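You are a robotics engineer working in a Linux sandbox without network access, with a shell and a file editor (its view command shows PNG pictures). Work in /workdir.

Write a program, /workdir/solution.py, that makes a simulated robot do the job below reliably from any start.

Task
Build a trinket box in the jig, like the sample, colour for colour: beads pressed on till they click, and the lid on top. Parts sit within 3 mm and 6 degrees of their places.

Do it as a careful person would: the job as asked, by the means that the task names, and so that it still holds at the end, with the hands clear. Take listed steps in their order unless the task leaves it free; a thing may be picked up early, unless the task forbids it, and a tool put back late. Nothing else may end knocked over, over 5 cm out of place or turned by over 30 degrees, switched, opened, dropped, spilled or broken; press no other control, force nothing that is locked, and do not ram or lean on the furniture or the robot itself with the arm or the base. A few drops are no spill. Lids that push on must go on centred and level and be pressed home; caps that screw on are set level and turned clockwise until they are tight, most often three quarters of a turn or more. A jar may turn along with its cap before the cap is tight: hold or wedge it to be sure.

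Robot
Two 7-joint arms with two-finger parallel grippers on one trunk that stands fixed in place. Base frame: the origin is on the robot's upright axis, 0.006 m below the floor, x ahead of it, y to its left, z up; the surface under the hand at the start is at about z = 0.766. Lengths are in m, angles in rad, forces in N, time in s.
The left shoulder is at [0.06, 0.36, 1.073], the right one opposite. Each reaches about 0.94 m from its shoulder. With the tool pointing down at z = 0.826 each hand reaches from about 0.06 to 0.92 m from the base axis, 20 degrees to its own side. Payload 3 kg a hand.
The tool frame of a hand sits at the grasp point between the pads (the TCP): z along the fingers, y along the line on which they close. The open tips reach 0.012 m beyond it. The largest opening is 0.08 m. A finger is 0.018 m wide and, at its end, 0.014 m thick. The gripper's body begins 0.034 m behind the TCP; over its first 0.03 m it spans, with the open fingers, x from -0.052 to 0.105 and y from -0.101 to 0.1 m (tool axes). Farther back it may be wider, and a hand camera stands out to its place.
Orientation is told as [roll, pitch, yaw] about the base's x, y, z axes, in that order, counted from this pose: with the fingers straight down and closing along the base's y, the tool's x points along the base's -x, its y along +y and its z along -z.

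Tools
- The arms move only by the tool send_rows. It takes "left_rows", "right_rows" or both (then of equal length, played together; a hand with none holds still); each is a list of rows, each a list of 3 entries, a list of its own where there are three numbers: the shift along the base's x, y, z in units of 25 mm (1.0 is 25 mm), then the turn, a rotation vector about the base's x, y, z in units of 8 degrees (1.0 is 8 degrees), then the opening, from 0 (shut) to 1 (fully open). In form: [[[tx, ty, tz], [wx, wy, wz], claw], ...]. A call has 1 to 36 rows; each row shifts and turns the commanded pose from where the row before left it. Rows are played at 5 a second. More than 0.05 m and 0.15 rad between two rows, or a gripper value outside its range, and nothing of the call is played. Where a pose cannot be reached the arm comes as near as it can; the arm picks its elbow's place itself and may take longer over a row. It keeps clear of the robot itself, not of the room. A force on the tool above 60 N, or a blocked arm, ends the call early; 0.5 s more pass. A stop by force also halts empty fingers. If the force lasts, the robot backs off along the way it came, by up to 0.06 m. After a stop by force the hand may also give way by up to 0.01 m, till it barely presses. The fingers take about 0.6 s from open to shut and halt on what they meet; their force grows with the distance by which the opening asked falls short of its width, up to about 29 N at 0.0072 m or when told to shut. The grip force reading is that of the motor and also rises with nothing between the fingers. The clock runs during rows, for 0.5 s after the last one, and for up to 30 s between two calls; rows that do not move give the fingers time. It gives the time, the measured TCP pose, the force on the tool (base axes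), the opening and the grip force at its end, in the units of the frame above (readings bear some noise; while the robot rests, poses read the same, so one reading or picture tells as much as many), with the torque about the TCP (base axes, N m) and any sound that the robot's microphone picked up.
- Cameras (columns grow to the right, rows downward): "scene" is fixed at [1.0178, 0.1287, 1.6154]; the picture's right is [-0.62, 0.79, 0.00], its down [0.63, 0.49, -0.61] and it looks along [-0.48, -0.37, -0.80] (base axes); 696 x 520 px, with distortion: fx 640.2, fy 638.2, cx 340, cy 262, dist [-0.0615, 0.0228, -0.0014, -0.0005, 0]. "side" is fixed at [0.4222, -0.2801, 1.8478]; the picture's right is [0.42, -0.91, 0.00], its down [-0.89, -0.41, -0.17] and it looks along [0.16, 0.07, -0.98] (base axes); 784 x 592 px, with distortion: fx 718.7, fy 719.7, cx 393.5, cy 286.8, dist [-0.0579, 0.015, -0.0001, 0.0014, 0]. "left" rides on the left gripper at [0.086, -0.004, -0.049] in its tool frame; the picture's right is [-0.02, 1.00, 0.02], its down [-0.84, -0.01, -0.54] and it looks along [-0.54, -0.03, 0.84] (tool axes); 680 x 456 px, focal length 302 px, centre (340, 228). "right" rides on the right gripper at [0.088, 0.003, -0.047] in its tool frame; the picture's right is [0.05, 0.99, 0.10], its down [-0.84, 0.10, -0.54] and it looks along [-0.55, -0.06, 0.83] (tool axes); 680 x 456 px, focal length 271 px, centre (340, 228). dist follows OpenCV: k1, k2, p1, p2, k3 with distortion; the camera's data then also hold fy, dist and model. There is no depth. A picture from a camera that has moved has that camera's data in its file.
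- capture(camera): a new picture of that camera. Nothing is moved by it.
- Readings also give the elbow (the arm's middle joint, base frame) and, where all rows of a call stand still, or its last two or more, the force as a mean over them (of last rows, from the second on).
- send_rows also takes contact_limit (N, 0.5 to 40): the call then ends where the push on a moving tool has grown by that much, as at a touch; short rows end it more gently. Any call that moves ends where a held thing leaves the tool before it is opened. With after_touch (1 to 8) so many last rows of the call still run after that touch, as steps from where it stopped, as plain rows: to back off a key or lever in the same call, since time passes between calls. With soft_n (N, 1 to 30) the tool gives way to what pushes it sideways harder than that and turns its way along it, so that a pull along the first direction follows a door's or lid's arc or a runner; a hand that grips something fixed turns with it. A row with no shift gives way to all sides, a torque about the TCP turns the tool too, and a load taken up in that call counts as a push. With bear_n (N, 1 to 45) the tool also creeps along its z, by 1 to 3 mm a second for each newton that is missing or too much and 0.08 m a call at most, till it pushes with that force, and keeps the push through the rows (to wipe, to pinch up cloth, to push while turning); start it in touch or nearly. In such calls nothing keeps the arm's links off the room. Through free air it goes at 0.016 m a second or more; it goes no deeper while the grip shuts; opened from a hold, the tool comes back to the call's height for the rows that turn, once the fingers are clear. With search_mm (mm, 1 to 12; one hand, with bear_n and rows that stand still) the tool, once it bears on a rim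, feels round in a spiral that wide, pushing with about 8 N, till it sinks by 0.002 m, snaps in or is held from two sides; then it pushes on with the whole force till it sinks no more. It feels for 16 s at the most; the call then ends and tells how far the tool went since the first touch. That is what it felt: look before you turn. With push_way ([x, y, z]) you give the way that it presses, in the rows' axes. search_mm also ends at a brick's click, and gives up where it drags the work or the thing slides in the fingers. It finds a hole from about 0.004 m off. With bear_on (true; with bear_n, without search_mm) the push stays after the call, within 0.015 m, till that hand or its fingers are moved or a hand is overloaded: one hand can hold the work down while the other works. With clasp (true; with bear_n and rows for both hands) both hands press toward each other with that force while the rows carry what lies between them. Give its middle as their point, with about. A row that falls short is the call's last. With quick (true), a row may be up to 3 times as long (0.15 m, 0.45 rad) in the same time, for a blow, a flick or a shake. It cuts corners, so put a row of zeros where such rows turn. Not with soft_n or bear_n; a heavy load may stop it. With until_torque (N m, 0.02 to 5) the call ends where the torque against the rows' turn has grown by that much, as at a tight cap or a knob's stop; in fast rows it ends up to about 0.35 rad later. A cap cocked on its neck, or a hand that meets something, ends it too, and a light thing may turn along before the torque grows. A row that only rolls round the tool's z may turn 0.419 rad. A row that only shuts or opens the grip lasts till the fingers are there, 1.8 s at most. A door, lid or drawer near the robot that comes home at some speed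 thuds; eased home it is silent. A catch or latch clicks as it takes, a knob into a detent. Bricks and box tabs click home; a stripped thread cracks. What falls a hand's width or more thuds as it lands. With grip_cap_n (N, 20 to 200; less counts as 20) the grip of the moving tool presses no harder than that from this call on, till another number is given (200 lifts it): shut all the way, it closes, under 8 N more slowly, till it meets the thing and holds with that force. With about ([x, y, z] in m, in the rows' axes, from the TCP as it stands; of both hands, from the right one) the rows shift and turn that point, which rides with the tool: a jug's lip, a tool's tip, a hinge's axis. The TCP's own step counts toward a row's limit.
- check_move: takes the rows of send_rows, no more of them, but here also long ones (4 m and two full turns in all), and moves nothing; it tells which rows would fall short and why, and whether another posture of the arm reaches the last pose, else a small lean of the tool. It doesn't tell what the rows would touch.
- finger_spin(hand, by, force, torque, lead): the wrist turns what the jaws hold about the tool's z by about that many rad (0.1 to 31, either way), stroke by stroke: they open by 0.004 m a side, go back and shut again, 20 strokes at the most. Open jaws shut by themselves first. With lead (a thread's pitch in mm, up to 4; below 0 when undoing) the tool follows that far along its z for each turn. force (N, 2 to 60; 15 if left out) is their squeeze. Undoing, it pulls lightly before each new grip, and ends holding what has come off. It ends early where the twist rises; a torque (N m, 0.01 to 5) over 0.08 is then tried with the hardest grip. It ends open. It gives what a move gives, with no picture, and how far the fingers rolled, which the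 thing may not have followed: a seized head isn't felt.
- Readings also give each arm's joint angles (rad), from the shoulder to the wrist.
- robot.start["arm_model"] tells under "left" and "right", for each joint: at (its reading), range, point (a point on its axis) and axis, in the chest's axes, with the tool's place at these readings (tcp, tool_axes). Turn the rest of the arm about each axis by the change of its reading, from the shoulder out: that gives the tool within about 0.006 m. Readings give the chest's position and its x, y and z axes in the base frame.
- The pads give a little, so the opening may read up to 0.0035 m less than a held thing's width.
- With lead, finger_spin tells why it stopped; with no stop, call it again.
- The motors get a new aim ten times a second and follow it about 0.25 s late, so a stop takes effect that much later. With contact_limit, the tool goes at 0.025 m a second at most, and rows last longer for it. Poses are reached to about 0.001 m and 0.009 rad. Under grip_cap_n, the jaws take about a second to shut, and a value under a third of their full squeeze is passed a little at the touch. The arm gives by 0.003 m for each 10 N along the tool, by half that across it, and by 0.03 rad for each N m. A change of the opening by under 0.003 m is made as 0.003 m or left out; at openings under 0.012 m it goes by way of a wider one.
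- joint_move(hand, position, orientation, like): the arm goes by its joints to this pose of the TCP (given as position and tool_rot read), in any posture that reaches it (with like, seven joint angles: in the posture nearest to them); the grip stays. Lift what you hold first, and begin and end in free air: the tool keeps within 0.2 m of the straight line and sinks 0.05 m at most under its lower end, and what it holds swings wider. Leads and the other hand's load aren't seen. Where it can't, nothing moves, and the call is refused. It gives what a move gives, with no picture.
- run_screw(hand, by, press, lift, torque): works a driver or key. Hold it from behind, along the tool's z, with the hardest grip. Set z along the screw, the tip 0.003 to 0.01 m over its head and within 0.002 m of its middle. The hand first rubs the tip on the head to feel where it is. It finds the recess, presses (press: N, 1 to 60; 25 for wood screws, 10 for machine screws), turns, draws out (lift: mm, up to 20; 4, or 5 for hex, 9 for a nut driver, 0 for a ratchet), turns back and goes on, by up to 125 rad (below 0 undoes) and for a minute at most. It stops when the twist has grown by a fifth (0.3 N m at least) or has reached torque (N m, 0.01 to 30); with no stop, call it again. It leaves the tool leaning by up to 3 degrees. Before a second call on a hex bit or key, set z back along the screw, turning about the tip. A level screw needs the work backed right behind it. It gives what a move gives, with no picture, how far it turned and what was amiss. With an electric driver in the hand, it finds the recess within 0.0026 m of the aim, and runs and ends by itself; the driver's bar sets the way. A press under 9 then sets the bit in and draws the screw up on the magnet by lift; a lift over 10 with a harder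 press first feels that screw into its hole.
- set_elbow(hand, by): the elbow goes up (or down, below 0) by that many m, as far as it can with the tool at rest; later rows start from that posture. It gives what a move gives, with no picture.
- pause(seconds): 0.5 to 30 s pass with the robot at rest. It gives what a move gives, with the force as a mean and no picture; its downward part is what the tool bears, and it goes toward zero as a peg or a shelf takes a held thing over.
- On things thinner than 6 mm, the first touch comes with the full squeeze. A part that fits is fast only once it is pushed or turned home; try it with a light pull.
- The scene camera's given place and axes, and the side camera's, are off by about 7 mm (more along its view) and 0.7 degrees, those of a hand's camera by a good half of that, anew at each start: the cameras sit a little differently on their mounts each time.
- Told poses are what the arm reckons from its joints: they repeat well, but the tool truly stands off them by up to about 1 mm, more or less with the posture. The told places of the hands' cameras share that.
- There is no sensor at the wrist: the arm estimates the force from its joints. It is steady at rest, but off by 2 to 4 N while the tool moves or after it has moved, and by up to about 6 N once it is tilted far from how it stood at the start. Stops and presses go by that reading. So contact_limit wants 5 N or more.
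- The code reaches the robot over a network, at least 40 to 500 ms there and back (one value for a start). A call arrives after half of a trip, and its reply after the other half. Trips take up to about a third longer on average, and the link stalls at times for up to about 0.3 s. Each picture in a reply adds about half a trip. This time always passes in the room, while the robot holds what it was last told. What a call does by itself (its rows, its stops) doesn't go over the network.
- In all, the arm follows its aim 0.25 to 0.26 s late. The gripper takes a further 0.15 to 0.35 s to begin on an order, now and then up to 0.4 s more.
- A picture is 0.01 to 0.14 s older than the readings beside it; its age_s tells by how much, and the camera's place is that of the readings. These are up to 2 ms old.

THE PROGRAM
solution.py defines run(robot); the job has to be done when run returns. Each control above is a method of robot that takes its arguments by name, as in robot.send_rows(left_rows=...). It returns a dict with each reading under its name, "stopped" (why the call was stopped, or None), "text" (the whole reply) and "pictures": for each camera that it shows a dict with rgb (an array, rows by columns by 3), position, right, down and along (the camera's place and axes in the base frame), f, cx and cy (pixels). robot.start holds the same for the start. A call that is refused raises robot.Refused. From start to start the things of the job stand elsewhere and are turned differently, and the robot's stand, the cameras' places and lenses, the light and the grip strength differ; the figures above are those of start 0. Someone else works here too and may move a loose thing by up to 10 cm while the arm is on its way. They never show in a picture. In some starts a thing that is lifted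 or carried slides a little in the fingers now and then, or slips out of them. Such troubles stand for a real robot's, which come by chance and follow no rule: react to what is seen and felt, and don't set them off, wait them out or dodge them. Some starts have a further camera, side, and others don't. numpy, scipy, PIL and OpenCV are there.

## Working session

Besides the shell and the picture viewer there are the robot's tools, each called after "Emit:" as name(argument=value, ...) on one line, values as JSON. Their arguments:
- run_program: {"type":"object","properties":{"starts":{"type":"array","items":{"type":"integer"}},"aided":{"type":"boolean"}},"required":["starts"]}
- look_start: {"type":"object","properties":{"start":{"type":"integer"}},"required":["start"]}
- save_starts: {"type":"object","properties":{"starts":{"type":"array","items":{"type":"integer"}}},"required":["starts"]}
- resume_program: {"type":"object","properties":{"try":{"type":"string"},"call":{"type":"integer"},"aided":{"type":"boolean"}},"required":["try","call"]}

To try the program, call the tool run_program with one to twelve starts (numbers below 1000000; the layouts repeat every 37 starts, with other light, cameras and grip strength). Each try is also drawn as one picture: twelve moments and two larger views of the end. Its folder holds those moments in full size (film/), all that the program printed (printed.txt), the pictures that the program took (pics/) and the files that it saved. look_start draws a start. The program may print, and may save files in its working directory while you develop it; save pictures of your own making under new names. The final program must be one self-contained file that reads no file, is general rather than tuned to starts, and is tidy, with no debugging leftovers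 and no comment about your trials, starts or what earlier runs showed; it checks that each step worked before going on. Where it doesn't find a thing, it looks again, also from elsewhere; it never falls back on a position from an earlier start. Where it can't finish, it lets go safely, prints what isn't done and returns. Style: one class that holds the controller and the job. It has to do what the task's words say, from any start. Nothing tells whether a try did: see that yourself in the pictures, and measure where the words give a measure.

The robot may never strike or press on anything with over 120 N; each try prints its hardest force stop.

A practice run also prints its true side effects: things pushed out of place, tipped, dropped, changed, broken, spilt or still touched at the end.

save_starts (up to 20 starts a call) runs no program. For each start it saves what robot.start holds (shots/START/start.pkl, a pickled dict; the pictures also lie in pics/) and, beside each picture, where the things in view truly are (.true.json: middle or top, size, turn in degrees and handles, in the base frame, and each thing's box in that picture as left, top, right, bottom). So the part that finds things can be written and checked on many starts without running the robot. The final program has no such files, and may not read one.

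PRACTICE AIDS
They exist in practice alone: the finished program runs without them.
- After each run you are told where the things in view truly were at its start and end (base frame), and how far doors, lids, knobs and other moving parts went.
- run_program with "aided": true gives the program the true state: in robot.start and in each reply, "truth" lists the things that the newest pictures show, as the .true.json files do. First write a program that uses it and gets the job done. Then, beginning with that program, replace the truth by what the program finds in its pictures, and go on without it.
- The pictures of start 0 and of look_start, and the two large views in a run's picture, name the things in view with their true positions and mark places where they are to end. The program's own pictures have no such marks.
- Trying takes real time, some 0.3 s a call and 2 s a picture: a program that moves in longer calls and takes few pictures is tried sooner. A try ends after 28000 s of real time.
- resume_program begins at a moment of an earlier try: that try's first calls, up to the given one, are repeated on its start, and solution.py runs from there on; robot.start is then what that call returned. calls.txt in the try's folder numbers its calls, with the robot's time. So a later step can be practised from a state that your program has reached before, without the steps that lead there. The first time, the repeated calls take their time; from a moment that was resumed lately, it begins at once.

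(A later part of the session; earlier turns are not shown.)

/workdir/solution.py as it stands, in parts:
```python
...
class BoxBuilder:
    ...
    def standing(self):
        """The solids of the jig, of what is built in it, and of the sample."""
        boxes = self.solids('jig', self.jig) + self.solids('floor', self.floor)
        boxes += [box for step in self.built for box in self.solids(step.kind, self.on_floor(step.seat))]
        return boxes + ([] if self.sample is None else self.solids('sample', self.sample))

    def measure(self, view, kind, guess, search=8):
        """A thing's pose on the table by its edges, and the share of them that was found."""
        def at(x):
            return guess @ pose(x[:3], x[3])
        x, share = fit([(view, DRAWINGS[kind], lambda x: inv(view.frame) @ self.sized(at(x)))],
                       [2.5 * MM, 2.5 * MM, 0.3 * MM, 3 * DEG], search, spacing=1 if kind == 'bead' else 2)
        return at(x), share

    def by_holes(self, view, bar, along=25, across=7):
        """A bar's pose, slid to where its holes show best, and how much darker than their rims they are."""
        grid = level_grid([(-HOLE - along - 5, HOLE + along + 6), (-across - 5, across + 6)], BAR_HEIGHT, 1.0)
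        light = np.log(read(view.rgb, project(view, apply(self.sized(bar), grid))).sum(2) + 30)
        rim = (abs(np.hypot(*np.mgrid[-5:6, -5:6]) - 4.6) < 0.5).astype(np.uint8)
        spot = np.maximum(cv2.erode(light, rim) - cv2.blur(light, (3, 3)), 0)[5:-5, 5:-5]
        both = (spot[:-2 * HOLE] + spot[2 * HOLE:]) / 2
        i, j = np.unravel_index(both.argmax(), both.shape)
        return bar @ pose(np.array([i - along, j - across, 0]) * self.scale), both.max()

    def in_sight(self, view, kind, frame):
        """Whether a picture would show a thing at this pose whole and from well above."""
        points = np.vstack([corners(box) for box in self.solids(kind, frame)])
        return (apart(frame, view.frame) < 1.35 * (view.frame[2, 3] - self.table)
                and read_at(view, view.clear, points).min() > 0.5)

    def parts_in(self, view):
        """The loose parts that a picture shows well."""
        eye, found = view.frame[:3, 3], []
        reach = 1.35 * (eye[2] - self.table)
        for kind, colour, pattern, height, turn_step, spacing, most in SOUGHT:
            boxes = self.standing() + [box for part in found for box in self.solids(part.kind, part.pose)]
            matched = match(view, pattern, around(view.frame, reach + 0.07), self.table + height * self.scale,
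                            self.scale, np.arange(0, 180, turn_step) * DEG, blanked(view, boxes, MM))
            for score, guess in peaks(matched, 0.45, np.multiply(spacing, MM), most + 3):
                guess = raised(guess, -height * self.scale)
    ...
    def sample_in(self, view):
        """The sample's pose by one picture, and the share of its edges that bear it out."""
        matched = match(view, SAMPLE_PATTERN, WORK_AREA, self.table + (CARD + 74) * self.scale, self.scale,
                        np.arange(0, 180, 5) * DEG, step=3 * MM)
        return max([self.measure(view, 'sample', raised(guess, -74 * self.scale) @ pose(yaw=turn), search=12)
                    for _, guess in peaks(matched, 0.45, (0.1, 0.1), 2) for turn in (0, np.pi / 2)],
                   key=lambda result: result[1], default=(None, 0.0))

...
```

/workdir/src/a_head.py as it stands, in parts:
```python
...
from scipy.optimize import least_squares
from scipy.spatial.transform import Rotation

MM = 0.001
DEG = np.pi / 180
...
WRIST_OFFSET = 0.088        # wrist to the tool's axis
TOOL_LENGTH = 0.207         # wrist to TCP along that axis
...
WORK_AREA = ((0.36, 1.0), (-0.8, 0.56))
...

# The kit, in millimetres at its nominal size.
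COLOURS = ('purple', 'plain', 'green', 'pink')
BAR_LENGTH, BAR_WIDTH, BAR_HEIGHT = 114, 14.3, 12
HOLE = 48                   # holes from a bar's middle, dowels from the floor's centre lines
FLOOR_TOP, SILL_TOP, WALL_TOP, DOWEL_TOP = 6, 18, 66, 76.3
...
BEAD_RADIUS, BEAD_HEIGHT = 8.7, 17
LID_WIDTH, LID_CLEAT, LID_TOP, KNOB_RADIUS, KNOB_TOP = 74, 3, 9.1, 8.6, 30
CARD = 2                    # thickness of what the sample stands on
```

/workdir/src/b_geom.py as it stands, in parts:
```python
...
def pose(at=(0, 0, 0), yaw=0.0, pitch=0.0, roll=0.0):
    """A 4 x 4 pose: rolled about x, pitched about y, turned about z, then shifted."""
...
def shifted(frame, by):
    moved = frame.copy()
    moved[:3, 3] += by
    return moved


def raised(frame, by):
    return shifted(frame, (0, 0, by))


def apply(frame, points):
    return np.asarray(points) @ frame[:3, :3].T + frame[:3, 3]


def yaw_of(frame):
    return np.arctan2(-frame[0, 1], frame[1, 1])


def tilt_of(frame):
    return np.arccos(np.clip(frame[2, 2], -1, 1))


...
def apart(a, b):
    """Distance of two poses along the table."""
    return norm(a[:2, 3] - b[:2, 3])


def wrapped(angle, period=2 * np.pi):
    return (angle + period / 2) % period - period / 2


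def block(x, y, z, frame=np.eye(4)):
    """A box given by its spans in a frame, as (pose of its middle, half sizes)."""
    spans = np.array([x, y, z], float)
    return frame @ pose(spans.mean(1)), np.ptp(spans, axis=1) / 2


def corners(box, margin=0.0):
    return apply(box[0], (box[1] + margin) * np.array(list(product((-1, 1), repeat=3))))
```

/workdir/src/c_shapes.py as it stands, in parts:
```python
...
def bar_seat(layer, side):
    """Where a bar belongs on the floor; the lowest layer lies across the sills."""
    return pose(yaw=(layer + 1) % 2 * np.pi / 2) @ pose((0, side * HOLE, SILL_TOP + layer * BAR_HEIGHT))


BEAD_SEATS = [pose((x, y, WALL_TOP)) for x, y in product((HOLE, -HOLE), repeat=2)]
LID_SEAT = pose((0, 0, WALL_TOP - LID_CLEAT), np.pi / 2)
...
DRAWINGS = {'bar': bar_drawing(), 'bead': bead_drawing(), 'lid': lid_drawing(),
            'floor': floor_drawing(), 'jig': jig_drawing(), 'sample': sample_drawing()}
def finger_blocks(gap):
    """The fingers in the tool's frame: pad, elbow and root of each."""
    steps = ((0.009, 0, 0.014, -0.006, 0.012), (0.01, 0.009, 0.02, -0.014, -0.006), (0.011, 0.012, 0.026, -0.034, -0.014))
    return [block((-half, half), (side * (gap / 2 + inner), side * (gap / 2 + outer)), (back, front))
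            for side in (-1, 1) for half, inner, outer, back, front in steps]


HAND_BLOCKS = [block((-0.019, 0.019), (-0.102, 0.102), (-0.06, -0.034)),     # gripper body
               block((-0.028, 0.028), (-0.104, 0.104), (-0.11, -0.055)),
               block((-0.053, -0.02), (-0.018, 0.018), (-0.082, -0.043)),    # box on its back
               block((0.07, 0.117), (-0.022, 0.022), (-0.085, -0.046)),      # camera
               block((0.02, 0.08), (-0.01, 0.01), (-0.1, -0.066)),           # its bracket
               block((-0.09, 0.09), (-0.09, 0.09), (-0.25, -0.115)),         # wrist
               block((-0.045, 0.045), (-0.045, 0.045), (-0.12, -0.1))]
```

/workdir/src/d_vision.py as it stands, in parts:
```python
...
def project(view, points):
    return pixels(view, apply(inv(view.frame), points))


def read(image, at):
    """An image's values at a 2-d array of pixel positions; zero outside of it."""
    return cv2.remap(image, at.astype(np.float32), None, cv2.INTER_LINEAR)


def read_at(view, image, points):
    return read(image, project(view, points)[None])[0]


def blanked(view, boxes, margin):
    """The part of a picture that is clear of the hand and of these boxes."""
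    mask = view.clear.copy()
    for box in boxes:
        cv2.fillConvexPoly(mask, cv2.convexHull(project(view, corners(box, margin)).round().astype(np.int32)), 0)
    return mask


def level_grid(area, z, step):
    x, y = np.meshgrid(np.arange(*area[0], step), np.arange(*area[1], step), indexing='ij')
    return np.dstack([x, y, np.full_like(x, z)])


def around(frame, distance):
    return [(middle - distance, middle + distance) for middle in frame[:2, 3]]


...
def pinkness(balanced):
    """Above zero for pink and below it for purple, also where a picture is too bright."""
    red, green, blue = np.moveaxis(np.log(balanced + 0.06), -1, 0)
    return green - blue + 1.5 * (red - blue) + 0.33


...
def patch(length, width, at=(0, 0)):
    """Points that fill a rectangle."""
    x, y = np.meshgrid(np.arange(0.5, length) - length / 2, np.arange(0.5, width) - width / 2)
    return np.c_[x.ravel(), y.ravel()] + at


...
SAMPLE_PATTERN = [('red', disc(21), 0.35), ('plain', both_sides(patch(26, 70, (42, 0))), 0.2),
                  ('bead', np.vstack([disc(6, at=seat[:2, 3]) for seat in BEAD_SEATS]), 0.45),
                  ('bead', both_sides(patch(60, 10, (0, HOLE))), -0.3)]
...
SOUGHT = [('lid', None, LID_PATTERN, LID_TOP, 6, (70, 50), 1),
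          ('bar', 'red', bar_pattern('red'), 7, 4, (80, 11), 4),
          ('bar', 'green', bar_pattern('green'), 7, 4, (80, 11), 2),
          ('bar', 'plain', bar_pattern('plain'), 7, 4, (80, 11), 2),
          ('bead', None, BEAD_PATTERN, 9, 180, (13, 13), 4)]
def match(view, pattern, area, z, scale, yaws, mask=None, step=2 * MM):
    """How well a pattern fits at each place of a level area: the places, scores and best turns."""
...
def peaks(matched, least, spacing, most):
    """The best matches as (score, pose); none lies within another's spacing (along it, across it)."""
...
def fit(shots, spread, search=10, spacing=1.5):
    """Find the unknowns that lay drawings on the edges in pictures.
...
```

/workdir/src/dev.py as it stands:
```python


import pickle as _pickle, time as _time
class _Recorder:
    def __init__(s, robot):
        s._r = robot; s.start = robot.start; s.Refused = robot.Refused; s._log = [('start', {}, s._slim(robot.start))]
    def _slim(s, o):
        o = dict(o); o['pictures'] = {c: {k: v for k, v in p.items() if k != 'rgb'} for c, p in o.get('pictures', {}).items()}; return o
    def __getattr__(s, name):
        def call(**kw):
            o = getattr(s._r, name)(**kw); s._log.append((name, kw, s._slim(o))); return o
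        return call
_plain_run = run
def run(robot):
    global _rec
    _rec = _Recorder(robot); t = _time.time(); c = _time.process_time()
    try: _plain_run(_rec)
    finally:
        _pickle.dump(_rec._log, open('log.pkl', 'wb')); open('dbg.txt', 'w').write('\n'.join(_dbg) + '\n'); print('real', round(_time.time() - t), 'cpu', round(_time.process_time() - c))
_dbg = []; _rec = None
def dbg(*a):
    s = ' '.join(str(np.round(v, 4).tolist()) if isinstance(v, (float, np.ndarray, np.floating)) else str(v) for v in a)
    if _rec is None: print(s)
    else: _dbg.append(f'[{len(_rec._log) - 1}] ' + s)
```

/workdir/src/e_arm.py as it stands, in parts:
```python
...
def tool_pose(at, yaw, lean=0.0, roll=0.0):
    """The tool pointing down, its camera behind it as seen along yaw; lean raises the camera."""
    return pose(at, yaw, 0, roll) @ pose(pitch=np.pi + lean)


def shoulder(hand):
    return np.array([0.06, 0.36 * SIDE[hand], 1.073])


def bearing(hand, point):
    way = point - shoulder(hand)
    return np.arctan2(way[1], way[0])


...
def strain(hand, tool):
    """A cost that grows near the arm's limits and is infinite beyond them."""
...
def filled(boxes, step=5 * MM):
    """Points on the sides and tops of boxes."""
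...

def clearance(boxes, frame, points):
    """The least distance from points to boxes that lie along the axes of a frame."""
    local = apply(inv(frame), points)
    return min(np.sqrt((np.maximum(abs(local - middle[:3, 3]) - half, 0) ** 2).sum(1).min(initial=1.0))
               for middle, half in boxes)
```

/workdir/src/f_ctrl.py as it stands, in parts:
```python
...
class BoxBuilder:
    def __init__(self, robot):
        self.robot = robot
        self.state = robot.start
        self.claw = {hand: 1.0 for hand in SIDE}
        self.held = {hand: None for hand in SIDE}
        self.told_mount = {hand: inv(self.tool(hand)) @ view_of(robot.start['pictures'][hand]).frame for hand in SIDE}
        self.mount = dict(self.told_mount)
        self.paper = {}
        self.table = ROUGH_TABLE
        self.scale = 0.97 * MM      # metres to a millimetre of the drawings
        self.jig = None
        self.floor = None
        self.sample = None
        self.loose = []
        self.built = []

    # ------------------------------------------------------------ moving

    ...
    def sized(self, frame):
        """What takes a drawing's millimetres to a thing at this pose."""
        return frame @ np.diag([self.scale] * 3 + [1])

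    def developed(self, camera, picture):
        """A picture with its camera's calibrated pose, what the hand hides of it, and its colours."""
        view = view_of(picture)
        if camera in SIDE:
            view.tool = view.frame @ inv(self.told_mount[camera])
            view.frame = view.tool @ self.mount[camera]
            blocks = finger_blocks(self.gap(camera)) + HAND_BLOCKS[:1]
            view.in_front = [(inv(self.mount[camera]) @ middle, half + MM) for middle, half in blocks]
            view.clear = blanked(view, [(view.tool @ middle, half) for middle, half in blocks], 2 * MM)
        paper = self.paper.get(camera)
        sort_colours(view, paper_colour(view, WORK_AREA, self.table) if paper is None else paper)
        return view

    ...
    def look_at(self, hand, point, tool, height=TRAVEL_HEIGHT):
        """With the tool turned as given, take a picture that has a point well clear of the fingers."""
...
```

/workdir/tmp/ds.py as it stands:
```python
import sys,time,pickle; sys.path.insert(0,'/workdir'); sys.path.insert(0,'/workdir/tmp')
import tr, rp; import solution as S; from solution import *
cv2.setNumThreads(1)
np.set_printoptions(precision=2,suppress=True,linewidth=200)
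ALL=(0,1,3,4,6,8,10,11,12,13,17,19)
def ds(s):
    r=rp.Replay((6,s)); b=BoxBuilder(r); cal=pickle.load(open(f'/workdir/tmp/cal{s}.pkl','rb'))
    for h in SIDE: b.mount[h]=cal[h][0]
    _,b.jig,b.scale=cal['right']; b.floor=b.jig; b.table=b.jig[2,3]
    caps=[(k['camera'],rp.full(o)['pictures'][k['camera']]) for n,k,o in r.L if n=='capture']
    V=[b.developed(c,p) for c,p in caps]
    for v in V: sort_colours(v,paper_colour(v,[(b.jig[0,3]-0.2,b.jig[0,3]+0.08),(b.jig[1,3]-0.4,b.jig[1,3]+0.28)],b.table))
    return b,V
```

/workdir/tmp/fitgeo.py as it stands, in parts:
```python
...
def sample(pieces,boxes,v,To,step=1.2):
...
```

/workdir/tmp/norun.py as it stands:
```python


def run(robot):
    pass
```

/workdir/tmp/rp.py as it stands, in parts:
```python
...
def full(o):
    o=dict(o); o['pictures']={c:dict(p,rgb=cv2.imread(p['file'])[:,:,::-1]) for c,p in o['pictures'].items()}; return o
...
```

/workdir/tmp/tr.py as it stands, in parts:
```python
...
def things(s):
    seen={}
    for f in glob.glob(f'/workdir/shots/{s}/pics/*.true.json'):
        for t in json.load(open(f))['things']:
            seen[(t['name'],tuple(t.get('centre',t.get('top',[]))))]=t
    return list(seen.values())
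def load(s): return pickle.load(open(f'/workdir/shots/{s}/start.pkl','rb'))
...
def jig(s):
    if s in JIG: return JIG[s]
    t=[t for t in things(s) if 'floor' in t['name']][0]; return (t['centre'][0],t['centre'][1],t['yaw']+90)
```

View /workdir/tmp/m.png

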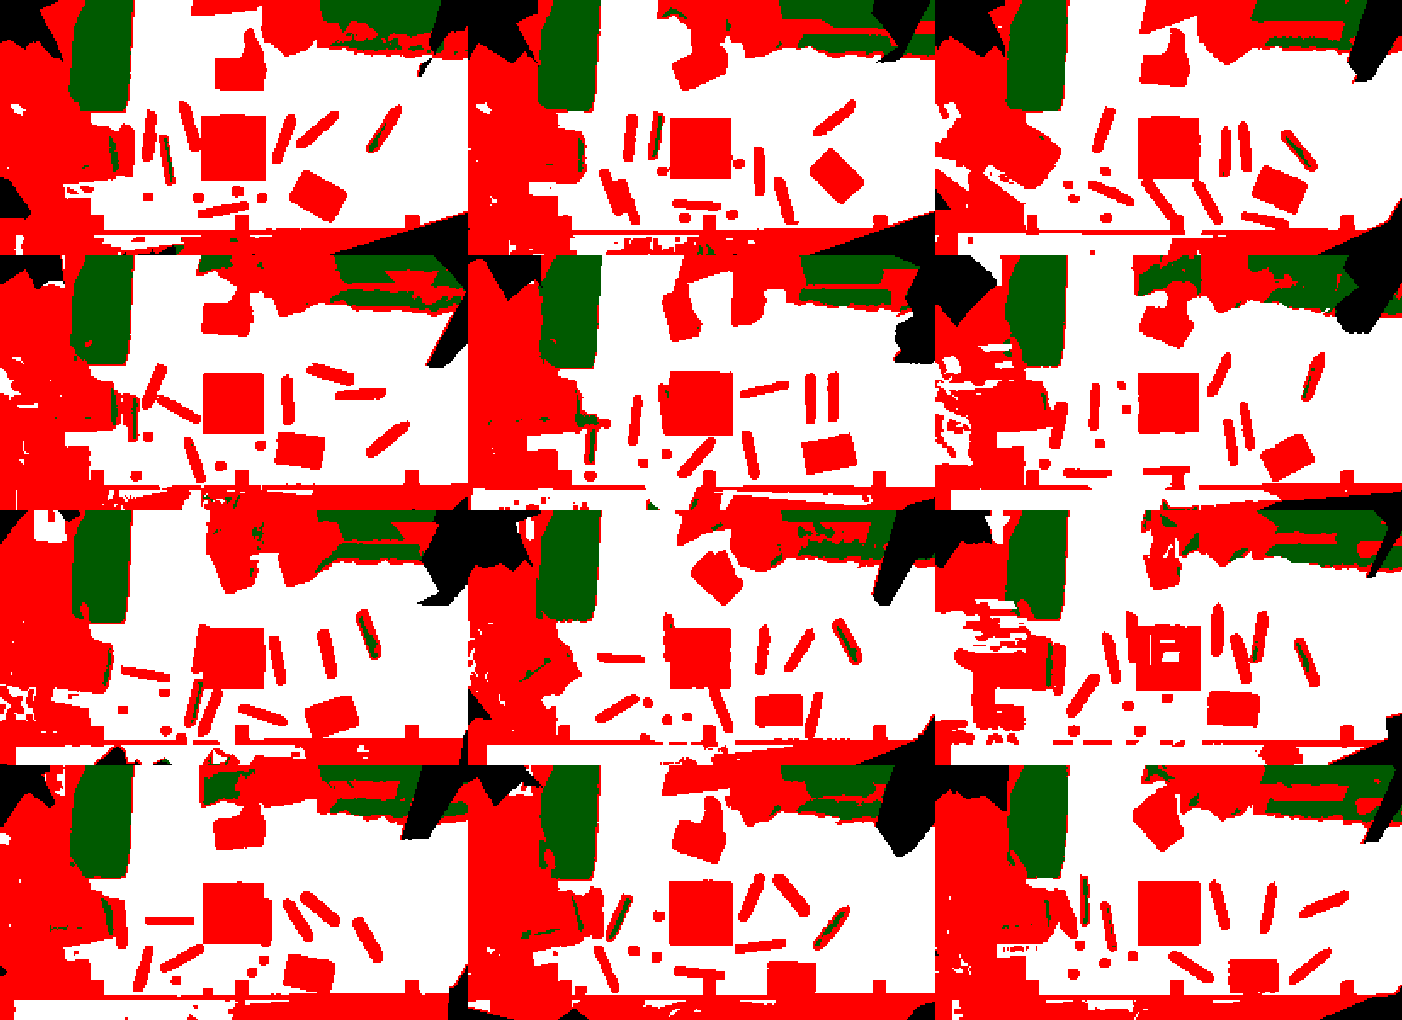

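```bash
cd /workdir && cat > src/h_find.py <<'EOF'

    # ------------------------------------------------------------ the loose parts and the sample

    def solids(self, kind, frame):
        return [(frame @ self.in_metres(middle), half * self.scale) for middle, half in DRAWINGS[kind].solids]

    def standing(self, steps=None):
        """The solids of the jig, of what is built in it, and of the sample."""
        boxes = self.solids('jig', self.jig) + self.solids('floor', self.floor)
        for step in self.built if steps is None else steps:
            boxes += self.solids(step.kind, self.seat_of(step))
        return boxes + ([] if self.sample is None else self.solids('sample', self.sample))

    def measure(self, view, kind, guess, search=8):
        """A thing's pose on the table by its edges, and the share of them that was found."""
        def at(x):
            return guess @ pose(x[:3], x[3])
        x, share = fit([(view, DRAWINGS[kind], lambda x: inv(view.frame) @ self.sized(at(x)))],
                       [2.5 * MM, 2.5 * MM, 0.3 * MM, 3 * DEG], search, spacing=1 if kind == 'bead' else 2)
        return at(x), share

    def by_holes(self, view, bar, along=25, across=7):
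        """A bar's pose, slid to where its holes show best, and how much darker than their rims they are."""
        grid = level_grid([(-HOLE - along - 5, HOLE + along + 6), (-across - 5, across + 6)], BAR_HEIGHT, 1.0)
        light = np.log(read(view.rgb, project(view, apply(self.sized(bar), grid))).sum(2) + 30)
        rim = (abs(np.hypot(*np.mgrid[-5:6, -5:6]) - 4.6) < 0.5).astype(np.uint8)
        spot = np.maximum(cv2.erode(light, rim) - cv2.blur(light, (3, 3)), 0)[5:-5, 5:-5]
        both = (spot[:-2 * HOLE] + spot[2 * HOLE:]) / 2
        i, j = np.unravel_index(both.argmax(), both.shape)
        return bar @ pose(np.array([i - along, j - across, 0]) * self.scale), both.max()

    def in_sight(self, view, kind, frame):
        """Whether a picture would show a thing at this pose whole and from well above."""
        points = np.vstack([corners(box) for box in self.solids(kind, frame)])
        return (apart(frame, view.frame) < SIGHT * (view.frame[2, 3] - self.table)
                and read_at(view, view.clear, points).min() > 0.5)

    def examined(self, view, kind, colour, guess):
        """The part that lies at about this pose, if there is one."""
        at, share = self.measure(view, kind, guess)
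        upright = True
        if kind == 'bar':
            slid, depth = self.by_holes(view, at)
            upright = depth > 0.12
            if upright:
                at, share = self.measure(view, kind, slid, search=0)
        if share < (0.5 if kind == 'bead' else 0.68) or not self.in_sight(view, kind, at):
            return None
        if colour == 'red':
            top = apply(self.sized(at), np.c_[patch(70, 1), np.full(70, BAR_HEIGHT)])
            is_pink = pinkness(read_at(view, view.balanced, top)) @ read_at(view, view.colours['red'], top) > 0
            colour = 'pink' if is_pink else 'purple'
        return Record(kind=kind, colour=colour, pose=at, upright=upright, share=share, view=view)

    def parts_in(self, view):
        """The loose parts that a picture shows well."""
        found = []
        area = around(view.frame, SIGHT * (view.frame[2, 3] - self.table) + 0.07)
        for kind, colour, pattern, height, turn_step, room, most in SOUGHT:
            boxes = self.standing() + [box for part in found for box in self.solids(part.kind, part.pose)]
            matched = match(view, pattern, area, self.table + height * self.scale, self.scale,
                            np.arange(0, 180, turn_step) * DEG, blanked(view, boxes, MM))
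            for _, guess in peaks(matched, 0.5, np.multiply(room, MM), most + 3):
                guess = raised(guess, -height * self.scale)
                ahead, aside, _ = apply(inv(self.jig), guess[:3, 3])
                if abs(ahead) < 0.22 and abs(aside) < 0.52 and self.in_sight(view, kind, guess):
                    found += filter(None, [self.examined(view, kind, colour, guess)])
        return found

    def still_there(self, view, part):
        """False if a picture shows bare paper where a part was."""
        top = np.c_[patch(9 if part.kind == 'bead' else 90, 3), np.full(27 if part.kind == 'bead' else 270, 9)]
        bare = read_at(view, view.colours['paper'] * blanked(view, self.standing(), MM), apply(self.sized(part.pose), top))
        return bare.mean() < 0.5 or not self.in_sight(view, part.kind, part.pose)

    def notice(self, view):
        """Bring the list of loose parts up to date with a picture."""
        found = self.parts_in(view)
        kept = [part for part in self.loose if self.still_there(view, part)
                and not any(apart(part.pose, new.pose) < 0.013 for new in found)]
        self.loose = found + kept

    def sample_in(self, view):
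        """The sample's pose by one picture, and the share of its edges that bear it out."""
        matched = match(view, SAMPLE_PATTERN, WORK_AREA, self.table + (CARD + 74) * self.scale, self.scale,
                        np.arange(0, 180, 5) * DEG, step=3 * MM)
        return max([self.measure(view, 'sample', raised(guess, -74 * self.scale) @ pose(yaw=turn), search=12)
                    for _, guess in peaks(matched, 0.45, (0.1, 0.1), 2) for turn in (0, np.pi / 2)],
                   key=lambda result: result[1], default=(None, 0.0))

    def layer_votes(self, view):
        """For each layer of the sample and each colour: how much of it a picture shows on the sample's sides."""
        votes = np.zeros((len(COLOURS), len(COLOURS)))
        for layer, side in product(range(len(COLOURS)), (-1, 1)):
            bar = self.sample @ self.in_metres(bar_seat(layer, side))
            face = apply(self.sized(bar), np.c_[patch(64, 1, (0, side * BAR_WIDTH / 2)), np.full(64, BAR_HEIGHT / 2)])
            to_eye = view.frame[:3, 3] - face.mean(0)
            if side * bar[:3, 1] @ to_eye > 0.3 * norm(to_eye):
                seen = {name: read_at(view, view.colours[name] * view.clear, face) for name in ('red', 'plain', 'green')}
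                pink = pinkness(read_at(view, view.balanced, face)) > 0.3
                seen.update(pink=seen['red'] * pink, purple=seen['red'] * ~pink)
                votes[layer] += [seen[colour].mean() for colour in COLOURS]
        return votes

    def read_sample(self, views):
        """Find the sample, look at its sides, and give the colours of its layers from the bottom up."""
        sightings = [self.sample_in(view) for view in views]
        self.sample = max(sightings, key=lambda result: result[1])[0]
        if self.sample is None:
            return None
        hand = 'left' if self.sample[1, 3] > self.jig[1, 3] else 'right'
        ahead = bearing(hand, self.sample[:3, 3])
        corner = ahead + wrapped(yaw_of(self.sample) - ahead + SIDE[hand] * 20 * DEG, np.pi / 2) + SIDE[hand] * 25 * DEG
        close = []
        for turn in (-35, 0, 35, -15, 15):
            middle = self.sample[:3, 3] + (0, 0, 0.04)
            close.append(self.look_at(hand, middle, tool_pose(middle, corner + turn * DEG, -12 * DEG), 0.15))
            sightings.append(self.sample_in(close[-1]))
            self.sample, share = max(sightings, key=lambda result: result[1])
            votes = sum(self.layer_votes(view) for view in close)
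            ranked = sorted((votes[range(len(order)), order].sum(), order) for order in permutations(range(len(COLOURS))))
            dbg('sample', share, self.sample[:3, 3], votes)
            if share > 0.5 and ranked[-1][0] - ranked[-2][0] > 2:
                return [COLOURS[index] for index in ranked[-1][1]]
        return None

    def survey(self, hands=('right', 'left'), turn=0.0):
        """Look over the table with each of these hands; gives the pictures."""
        views = []
        for hand in hands:
            for aside in (0.0, 0.17, 0.33):
                point = apply(self.jig, (-0.07, SIDE[hand] * aside, 0))
                views.append(self.look_at(hand, point, tool_pose(point, yaw_of(self.jig) + turn, 12 * DEG), 0.21))
                self.notice(views[-1])
        return views

    def clutter_in(self, views):
        """Points on whatever stands behind the jig: all there that is neither paper nor a dark mat."""
        grid = apply(self.jig, level_grid([(0.105, 0.3), (-0.55, 0.3)], 0, 5 * MM))
        paper, dark = False, 0
        for view in views:
            at = project(view, grid)
            seen = read(view.clear, at) * (norm(grid - view.frame[:3, 3], axis=2) < 2.4 * (view.frame[2, 3] - self.table))
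            paper |= cv2.erode(read(view.colours['paper'], at) * seen, np.ones((3, 3))) > 0.5
            dark += seen * (cv2.blur(read(view.colours['dark'], at), (3, 3)) - 0.5)
        taken = cv2.morphologyEx((~paper & (dark <= 0)).astype(np.uint8), cv2.MORPH_OPEN, np.ones((7, 7)), borderValue=0)
        feet = grid[::2, ::2][taken[::2, ::2] > 0]
        return np.vstack([feet + (0, 0, z) for z in np.linspace(0.01, CLUTTER_HEIGHT, 5)])
EOF
cat > src/i_plan.py <<'EOF'

    # ------------------------------------------------------------ planning

    def obstacles(self, near, but=None, steps=None):
        """Points on everything around a pose, except on one loose part."""
        boxes = self.standing(steps) + [box for part in self.loose if part is not but
                                        for box in self.solids(part.kind, part.pose)]
        points = np.vstack([filled([(middle, half + MM) for middle, half in boxes if half[2] > MM]), self.clutter])
        return points[norm(points - near[:3, 3], axis=1) < 0.3]

    def hold(self, kind, frame, hand, grip, points, skews=(0,)):
        """The best way for a hand to have this grip on a part on the table: cost, tool pose and opening."""
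        best = Record(cost=np.inf)
        for skew, turn in product(skews, TURNS[kind]):
            tool = frame @ pose(yaw=(turn + skew) * DEG) @ grip.tool
            cost = strain(hand, tool) + 0.2 * abs(skew)
            if cost >= best.cost or skew and self.room_around(kind, frame @ pose(yaw=skew * DEG), points) < 2 * MM:
                continue
            width = (GRIP_WIDTH[kind] * self.scale + 0.02 * abs(np.sin(skew * DEG))) / np.cos(skew * DEG)
            for spare, tightness in ((0.014, 0), (0.008, 0.5), (0.004, 2)):
                if cost + tightness < best.cost:
                    total = cost + tightness + crowding(hand_room(hand, tool, width + spare, points))
                    if total < best.cost:
                        best = Record(cost=total, tool=tool, opening=width + spare, part=tool @ inv(grip.tool))
        return best

    def room_around(self, kind, frame, points):
        return clearance(self.solids(kind, pose()), apply(inv(frame), points))

    def fitting(self, step, hand, grip, points):
        """The best way to bring a part to its seat with this grip: its turn and roll, and how far it slides by itself."""
        seat, best = self.seat_of(step), Record(cost=np.inf)
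        entry = self.entry_height(step)
        opening = GRIP_WIDTH[step.kind] * self.scale + RELEASE
        for roll, turn in product(ROLLS[step.kind], TURNS[step.kind]):
            tilt = pose(yaw=turn * DEG, roll=roll * DEG)
            if roll:
                slides = [entry - TIP_DEPTH]
            else:
                slides = np.arange(0, max(MM, entry - 0.014), 3 * MM) if step.kind == 'bar' else [0.0]
            for slide in slides:
                tool = raised(seat, slide) @ tilt @ grip.tool
                cost = max(strain(hand, tool), strain(hand, raised(tool, entry + HOVER - slide)))
                cost += 100 * slide + 0.4 * abs(roll) + (20 if roll else 0)
                if cost < best.cost:
                    cost += crowding(hand_room(hand, tool, opening, points))
                if cost < best.cost:
                    best = Record(cost=cost, tilt=tilt, slide=slide, rolled=bool(roll))
        return best

    def fittings(self, step):
        """All hands and grips with which a step can be done, the best first."""
        points = self.obstacles(self.seat_of(step))
        if step.kind == 'bead':
            points = points[(points[:, 2] > self.seat_of(step)[2, 3] + 2 * MM)
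                            & (norm((points - self.seat_of(step)[:3, 3])[:, :2], axis=1) > 0.01)]
        ways = [Record(hand=hand, grip=grip, fit=self.fitting(step, hand, grip, points))
                for hand in SIDE for grip in GRIPS[step.kind] if grip.firm]
        return sorted((way for way in ways if way.fit.cost < np.inf), key=lambda way: way.grip.cost + way.fit.cost)

    def direct_plan(self, part, fittings, points):
        """The best way to take a part so that it can go straight to its seat."""
        best = Record(cost=np.inf)
        for way in fittings:
            cost = way.grip.cost + way.fit.cost - fittings[0].grip.cost - fittings[0].fit.cost
            if cost < min(best.cost, DETOUR):
                take = self.hold(part.kind, part.pose, way.hand, way.grip, points)
                if cost + take.cost < best.cost:
                    best = Record(cost=cost + take.cost, part=part, hand=way.hand, grip=way.grip, take=take, fit=way.fit)
        return best

    def takings(self, part, steps=None):
        """All hands and grips with which a part can be taken up, the best first."""
        points = self.obstacles(part.pose, part, steps)
        ways = [Record(hand=hand, grip=grip, take=self.hold(part.kind, part.pose, hand, grip, points, SKEWS[part.kind]))
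                for hand in SIDE for grip in GRIPS[part.kind]]
        return sorted((way for way in ways if way.take.cost < np.inf), key=lambda way: way.grip.cost + way.take.cost)

    def free_places(self, part):
        """Poses on the paper where a part would have room, each with the obstacles around it."""
        points = np.vstack([self.obstacles(self.jig @ pose((0, aside, 0)), part) for aside in (-0.2, 0.2)])
        grid = apply(self.jig, level_grid(PAPER, 0, 0.01))
        room = np.minimum(cKDTree(points[:, :2]).query(grid[..., :2])[0], 0.08) - 0.1 * norm(grid - part.pose[:3, 3], axis=2)
        room -= 0.1 * abs(apply(inv(self.jig), grid)[..., 0] + 0.11)
        for _, spot in peaks((grid, room + 1, 0 * room), 0.5, (0.035, 0.035), 24):
            near = points[norm(points - spot[:3, 3], axis=1) < 0.25]
            for yaw in np.arange(0, TURNS[part.kind][1], 15) * DEG:
                place = spot @ pose(yaw=yaw)
                outline = np.vstack([corners(box) for box in self.solids(part.kind, inv(self.jig) @ place)])
                if outline[:, 0].min() > PAPER[0][0] - 0.012 and self.room_around(part.kind, place, near) > 0.012:
                    yield Record(kind=part.kind, pose=place), near

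    def relay_plan(self, part, fittings=None):
        """The best way to lay a part down elsewhere, so that it is easily taken for one of these fittings."""
        best, takings = Record(cost=np.inf), self.takings(part)
        for moved, points in self.free_places(part) if takings else ():
            onward = self.direct_plan(moved, fittings[:8], points).cost if fittings else 0
            onward += 10 * (apart(moved.pose, self.jig) < NEAR_JIG)
            for way in takings[:8]:
                cost = DETOUR + onward + way.grip.cost + way.take.cost
                if cost < best.cost:
                    put = self.hold(part.kind, moved.pose, way.hand, way.grip, points)
                    if cost + put.cost < best.cost:
                        best = Record(cost=cost + put.cost, part=part, hand=way.hand, grip=way.grip, take=way.take, fit=None, put=put)
            if best.cost < DETOUR + takings[0].grip.cost + takings[0].take.cost + 1:
                break
        return best
EOF
python3 - <<'EOF'
p='/workdir/src/a_head.py'; s=open(p).read()
s=s.replace("from scipy.spatial.transform","from scipy.spatial import cKDTree\nfrom scipy.spatial.transform")
s=s.replace("\n# The kit, in","""CLUTTER_HEIGHT = 0.085      # taken for whatever stands behind the jig
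PAPER = ((-0.175, 0.06), (-0.36, 0.25))     # where parts may be laid down, from the jig's middle

# The way of working.
SIGHT = 1.35                # how far to the side a camera sees things well, in camera heights
HOVER = 0.004               # of a part over the dowels' tips, where it is lined up
TIP_DEPTH = 0.004           # how far a tilted bar goes onto the dowels
RELEASE = 0.005             # how much wider than a part the fingers open to let it go
NEAR_JIG = 0.14             # parts nearer than this may be walled in as the box grows
DETOUR = 6                  # the cost of laying a part down and taking it anew

# The kit, in""")
open(p,'w').write(s)

p='/workdir/src/c_shapes.py'; s=open(p).read()
s=s.replace("""               block((-0.09, 0.09), (-0.09, 0.09), (-0.25, -0.115)),         # wrist
               block((-0.045, 0.045), (-0.045, 0.045), (-0.12, -0.1))]""","""               block((-0.05, 0.05), (-0.05, 0.05), (-0.25, -0.1))]           # flange""")
open(p,'w').write(s)

p='/workdir/src/e_arm.py'; s=open(p).read()
s=s[:s.index("def clearance")]+'''def clearance(boxes, points):
    """The least distance from points to boxes that lie along the axes."""
    return min(np.sqrt((np.maximum(abs(points - middle[:3, 3]) - half, 0) ** 2).sum(1).min(initial=1.0))
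               for middle, half in boxes)


def hand_room(hand, tool, gap, points):
    """The least distance from points to the fingers, the hand and the wrist."""
    local = apply(inv(tool), points)
    x, y, _ = apply(inv(tool), shoulder(hand))
    wrist = np.r_[np.array([x, y]) * WRIST_OFFSET / np.hypot(x, y), -TOOL_LENGTH]
    above = local[local[:, 2] < -0.025]
    return min(clearance(finger_blocks(gap), local[abs(local[:, 0]) < 0.02]), clearance(HAND_BLOCKS, above),
               norm(above - wrist, axis=1).min(initial=1.0) - 0.085)


def crowding(room):
    """A cost that grows as the hand's room shrinks and is infinite without any."""
    return np.inf if room < 0.5 * MM else 3 * max(0, 1 - room / (5 * MM)) ** 2


# ---------------------------------------------------------------- grips

def grip(cost, lean, tip_height, offset=0, yaw=0, firm=True):
    """The tool's pose in a part's frame, the fingertips so many millimetres over the part's underside."""
    height = tip_height + 12 * np.cos(lean * DEG) + 9 * abs(np.sin(lean * DEG))
    return Record(cost=cost, firm=firm, tool=tool_pose((offset * MM, 0, height * MM), yaw * DEG, lean * DEG), name=(lean, tip_height, offset, yaw))


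GRIPS = {'bar': [grip(0.05 * abs(lean) + 0.05 * abs(offset - 8) + 0.8 * (tip - 2), lean, tip, offset,
                      firm=tip == 2 and lean >= 0 and 0 < offset < 35)
                 for lean, tip, offset in product((0, 10, 20, 30, 38, 45, -15), (2, 7.5), (8, 19, 30, 42, -10, -30))],
         'bead': [grip(0.05 * abs(lean - 20), lean, 2.5, firm=lean >= 0) for lean in (20, 10, 30, 0, 40, -15)],
         'lid': [grip(0.05 * abs(lean - 10), lean, 14, yaw=yaw) for lean, yaw in product((10, 0, 25, 38), range(0, 180, 30))]}
GRIP_WIDTH = {'bar': BAR_WIDTH, 'bead': 2 * BEAD_RADIUS, 'lid': 2 * KNOB_RADIUS}
TURNS = {'bar': (0, 180), 'bead': range(0, 360, 15), 'lid': (0, 180)}       # that leave a part the same
SKEWS = {'bar': (0, -15, 15, -30, 30), 'bead': (0,), 'lid': (0,)}           # that closing fingers set right
ROLLS = {'bar': sorted(range(-32, 33, 4), key=abs), 'bead': (0,), 'lid': (0,)}   # that the dowels set right
'''
open(p,'w').write(s)

p='/workdir/src/f_ctrl.py'; s=open(p).read()
s=s.replace("""    def developed(self""","""    def in_metres(self, frame):
        return shifted(frame, frame[:3, 3] * (self.scale - 1))

    def seat_of(self, step):
        return self.floor @ self.in_metres(step.seat)

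    def entry_height(self, step):
        \"\"\"How far over its seat a part first meets the dowels, or the lid the beads.\"\"\"
        return ((WALL_TOP + BEAD_HEIGHT if step.kind == 'lid' else DOWEL_TOP) - step.seat[2, 3]) * self.scale

    def developed(self""")
s=s.replace("        self.built = []\n","        self.built = []\n        self.clutter = np.zeros((0, 3))\n")
open(p,'w').write(s)
EOF
./build.sh tmp/norun.py src/dev.py
cat > tmp/t8.py <<'EOF'
from ds import *
def world(s):
    b=BoxBuilder(Record(start=tr.load(s))); T=tr.things(s); x,y,a=tr.jig(s)
    bar=[t for t in T if 'bar' in t['name']][0]; b.table=bar['foot_top_z'][0]; b.scale=bar['size'][0]/114
    b.jig=b.floor=pose((x,y,b.table),a*DEG)
    b.sample=b.jig@pose((-0.012,0.347,0.002))
    for t in T:
        k=[k for k,w in(('bar','drilled'),('bead','bead'),('lid','knobbed')) if w in t['name']]
        if k: b.loose.append(Record(kind=k[0],colour=t['name'].split()[0] if k[0]=='bar' else None,pose=pose((*t['centre'][:2],b.table),t['yaw']*DEG),upright=True))
        if 'sample' in t['name']: b.sample=pose((*t['centre'][:2],b.table+0.002),(t['yaw']+90)*DEG)@pose((0.019,0,0))
    b.clutter=filled([block((0.13,0.22),(-0.15,0.06),(0,0.085),b.jig)],0.01)
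    return b
if __name__=='__main__':
  for s in map(int,sys.argv[1:]):
    b=world(s); t0=time.time(); out=[]
    steps=[Record(kind='bar',colour=c,seat=bar_seat(l,sd)) for l,c in enumerate(COLOURS) for sd in(-1,1)]+[Record(kind='bead',colour=None,seat=x) for x in BEAD_SEATS]+[Record(kind='lid',colour=None,seat=LID_SEAT)]
    for p in b.loose:
        if apart(p.pose,b.jig)<NEAR_JIG and not b.takings(p,steps[:8]):
            r=b.relay_plan(p); out.append(f'CLEAR {p.kind} {r.cost:.0f}'+(f' {r.hand[0]}{r.grip.name}' if r.cost<99 else ''))
            if r.cost<99: p.pose=r.put.part
    for i,st in enumerate(steps):
        F=b.fittings(st); C=[p for p in b.loose if (p.kind,p.colour)==(st.kind,st.colour)]
        if not F: out.append(f'{i}:NOFIT')
        if F and C:
          for k in range(3):
            pl=min((b.direct_plan(p,F,b.obstacles(p.pose,p)) for p in C),key=lambda p:p.cost)
            if pl.cost>DETOUR: pl=min([pl]+[b.relay_plan(p,F) for p in C],key=lambda p:p.cost)
            if pl.cost==np.inf: out.append(f'{i}:NONE'); break
            if pl.fit:
                f=pl.fit
                if f.slide>0.004 or pl.cost>2 or f.cost>2: out.append(f'{i}:{pl.hand[0]}{pl.grip.name[0]},{pl.grip.name[2]} c{pl.cost:.0f}/{f.cost:.0f} s{f.slide*1000:.0f}'+(f' R{tilt_of(f.tilt)/DEG:.0f}' if f.rolled else ''))
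                b.loose=[p for p in b.loose if p is not pl.part]; break
            out.append(f'{i}:relay {pl.hand[0]}{pl.grip.name} c{pl.cost:.0f}'); pl.part.pose=pl.put.part
        b.built.append(st)
    print(s,f'{time.time()-t0:.0f}s',' | '.join(out),flush=True)
EOF
cd tmp; (python3 t8.py $(seq 0 12) > o1.txt 2>&1 &  python3 t8.py $(seq 13 24) > o2.txt 2>&1; wait); cat o1.txt o2.txt
```

```text
0 12s 0:r10,30 c2/3 s27 | 1:r10,30 c3/2 s18 | 3:relay r(38, 2, 19, 0) c14 | 7:r10,30 c2/0 s3
1 8s 0:r0,8 c0/3 s24
2 5s 0:r10,8 c1/3 s27 | 1:r10,30 c3/1 s12 | 5:r38,30 c4/0 s0
3 4s 0:r10,8 c0/3 s27 | 1:relay r(20, 2, 30, 0) c14 | 1:r0,8 c0/1 s6
4 7s 0:r10,8 c0/28 s50 R8 | 1:relay r(38, 2, 8, 0) c11 | 2:relay l(0, 2, 8, 0) c7 | 3:relay l(-15, 2, 19, 0) c8 | 4:r10,8 c0/26 s28 R8 | 5:r30,30 c4/0 s0
5 12s 0:r0,8 c0/2 s24 | 1:relay l(38, 2, 42, 0) c11 | 1:r0,8 c0/1 s6
6 4s CLEAR bar 13 r(0, 7.5, 8, 0) | 0:r20,8 c0/3 s30 | 1:r20,30 c4/2 s18 | 4:r20,8 c0/1 s6
7 7s 0:r0,19 c1/3 s24 | 1:r20,30 c4/2 s15
8 7s 0:r0,8 c0/3 s24 | 5:relay r(0, 2, 8, 0) c9 | 7:r38,30 c5/0 s0
9 10s 0:r0,8 c0/3 s24 | 1:relay l(10, 2, 42, 0) c8 | 2:r20,19 c2/1 s6 | 3:r20,30 c4/0 s3 | 5:relay r(38, 2, 42, 0) c14
10 6s CLEAR bar 13 r(10, 7.5, 8, 0) | 0:r0,8 c0/2 s24
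11 3s CLEAR bar 17 r(20, 7.5, 30, 0) | 0:r30,19 c0/29 s50 R8 | 1:relay l(38, 2, -10, 0) c14 | 4:r10,8 c0/28 s28 R12 | 5:relay r(-15, 2, 8, 0) c7 | 7:relay r(0, 2, 8, 0) c13
12 10s 0:r0,8 c0/2 s24 | 1:r0,30 c3/2 s15 | 3:relay r(38, 2, 42, 0) c13 | 7:relay r(0, 2, 8, 0) c11
13 4s 0:r38,30 c1/6 s39 | 1:relay r(-15, 2, 8, 0) c7 | 2:r30,8 c3/1 s12 | 3:relay r(45, 2, 42, 0) c10 | 4:r30,30 c2/4 s15 | 7:relay r(20, 2, 42, 0) c13
14 5s 0:r0,8 c0/3 s24 | 1:r20,8 c2/1 s12 | 5:r30,30 c3/0 s0 | 7:r10,8 c2/0 s0
15 12s 0:r0,8 c0/2 s24 | 1:r0,19 c1/1 s6 | 3:r30,30 c3/1 s6 | 4:relay l(20, 2, 19, 0) c8 | 5:relay r(0, 2, 19, 0) c11
16 5s 0:r10,8 c0/4 s27 | 1:r20,8 c2/2 s15 | 3:r20,19 c2/1 s9 | 7:r45,30 c5/0 s0
17 9s CLEAR bar 9 r(30, 2, 30, 0) | 0:l38,30 c0/32 s53 R16 | 1:r20,8 c2/2 s15 | 2:relay r(-15, 2, -10, 0) c8 | 3:NONE | 4:r20,8 c2/33 s30 R24 | 5:relay l(0, 2, 19, 0) c7 | 5:r0,8 c1/2 s0 | 7:relay r(45, 2, 42, 0) c12
18 11s CLEAR bar 10 r(30, 2, 42, 0) | 0:r0,8 c0/3 s24 | 1:relay r(30, 2, 42, 0) c12 | 7:r20,30 c4/0 s3
19 7s 0:r0,8 c0/2 s24 | 1:r0,8 c0/1 s6 | 5:relay r(20, 2, 42, 0) c12 | 7:relay r(45, 2, 42, 0) c11
20 8s 0:r10,8 c0/3 s27 | 5:relay l(-15, 2, 8, 0) c7 | 6:relay r(-15, 2, 30, 0) c10 | 7:relay r(38, 2, 42, 0) c11
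21 9s 0:r0,8 c0/3 s24 | 1:r45,30 c5/1 s12 | 5:r38,30 c3/0 s0
22 6s 0:r0,8 c0/2 s24
23 6s 0:r0,8 c0/3 s24 | 5:relay r(10, 2, 19, 0) c11
24 4s 0:r0,8 c0/3 s24 | 1:r20,8 c3/1 s12 | 5:r10,30 c3/0 s3 | 6:r10,30 c2/0 s3 | 7:r38,30 c4/0 s0
```

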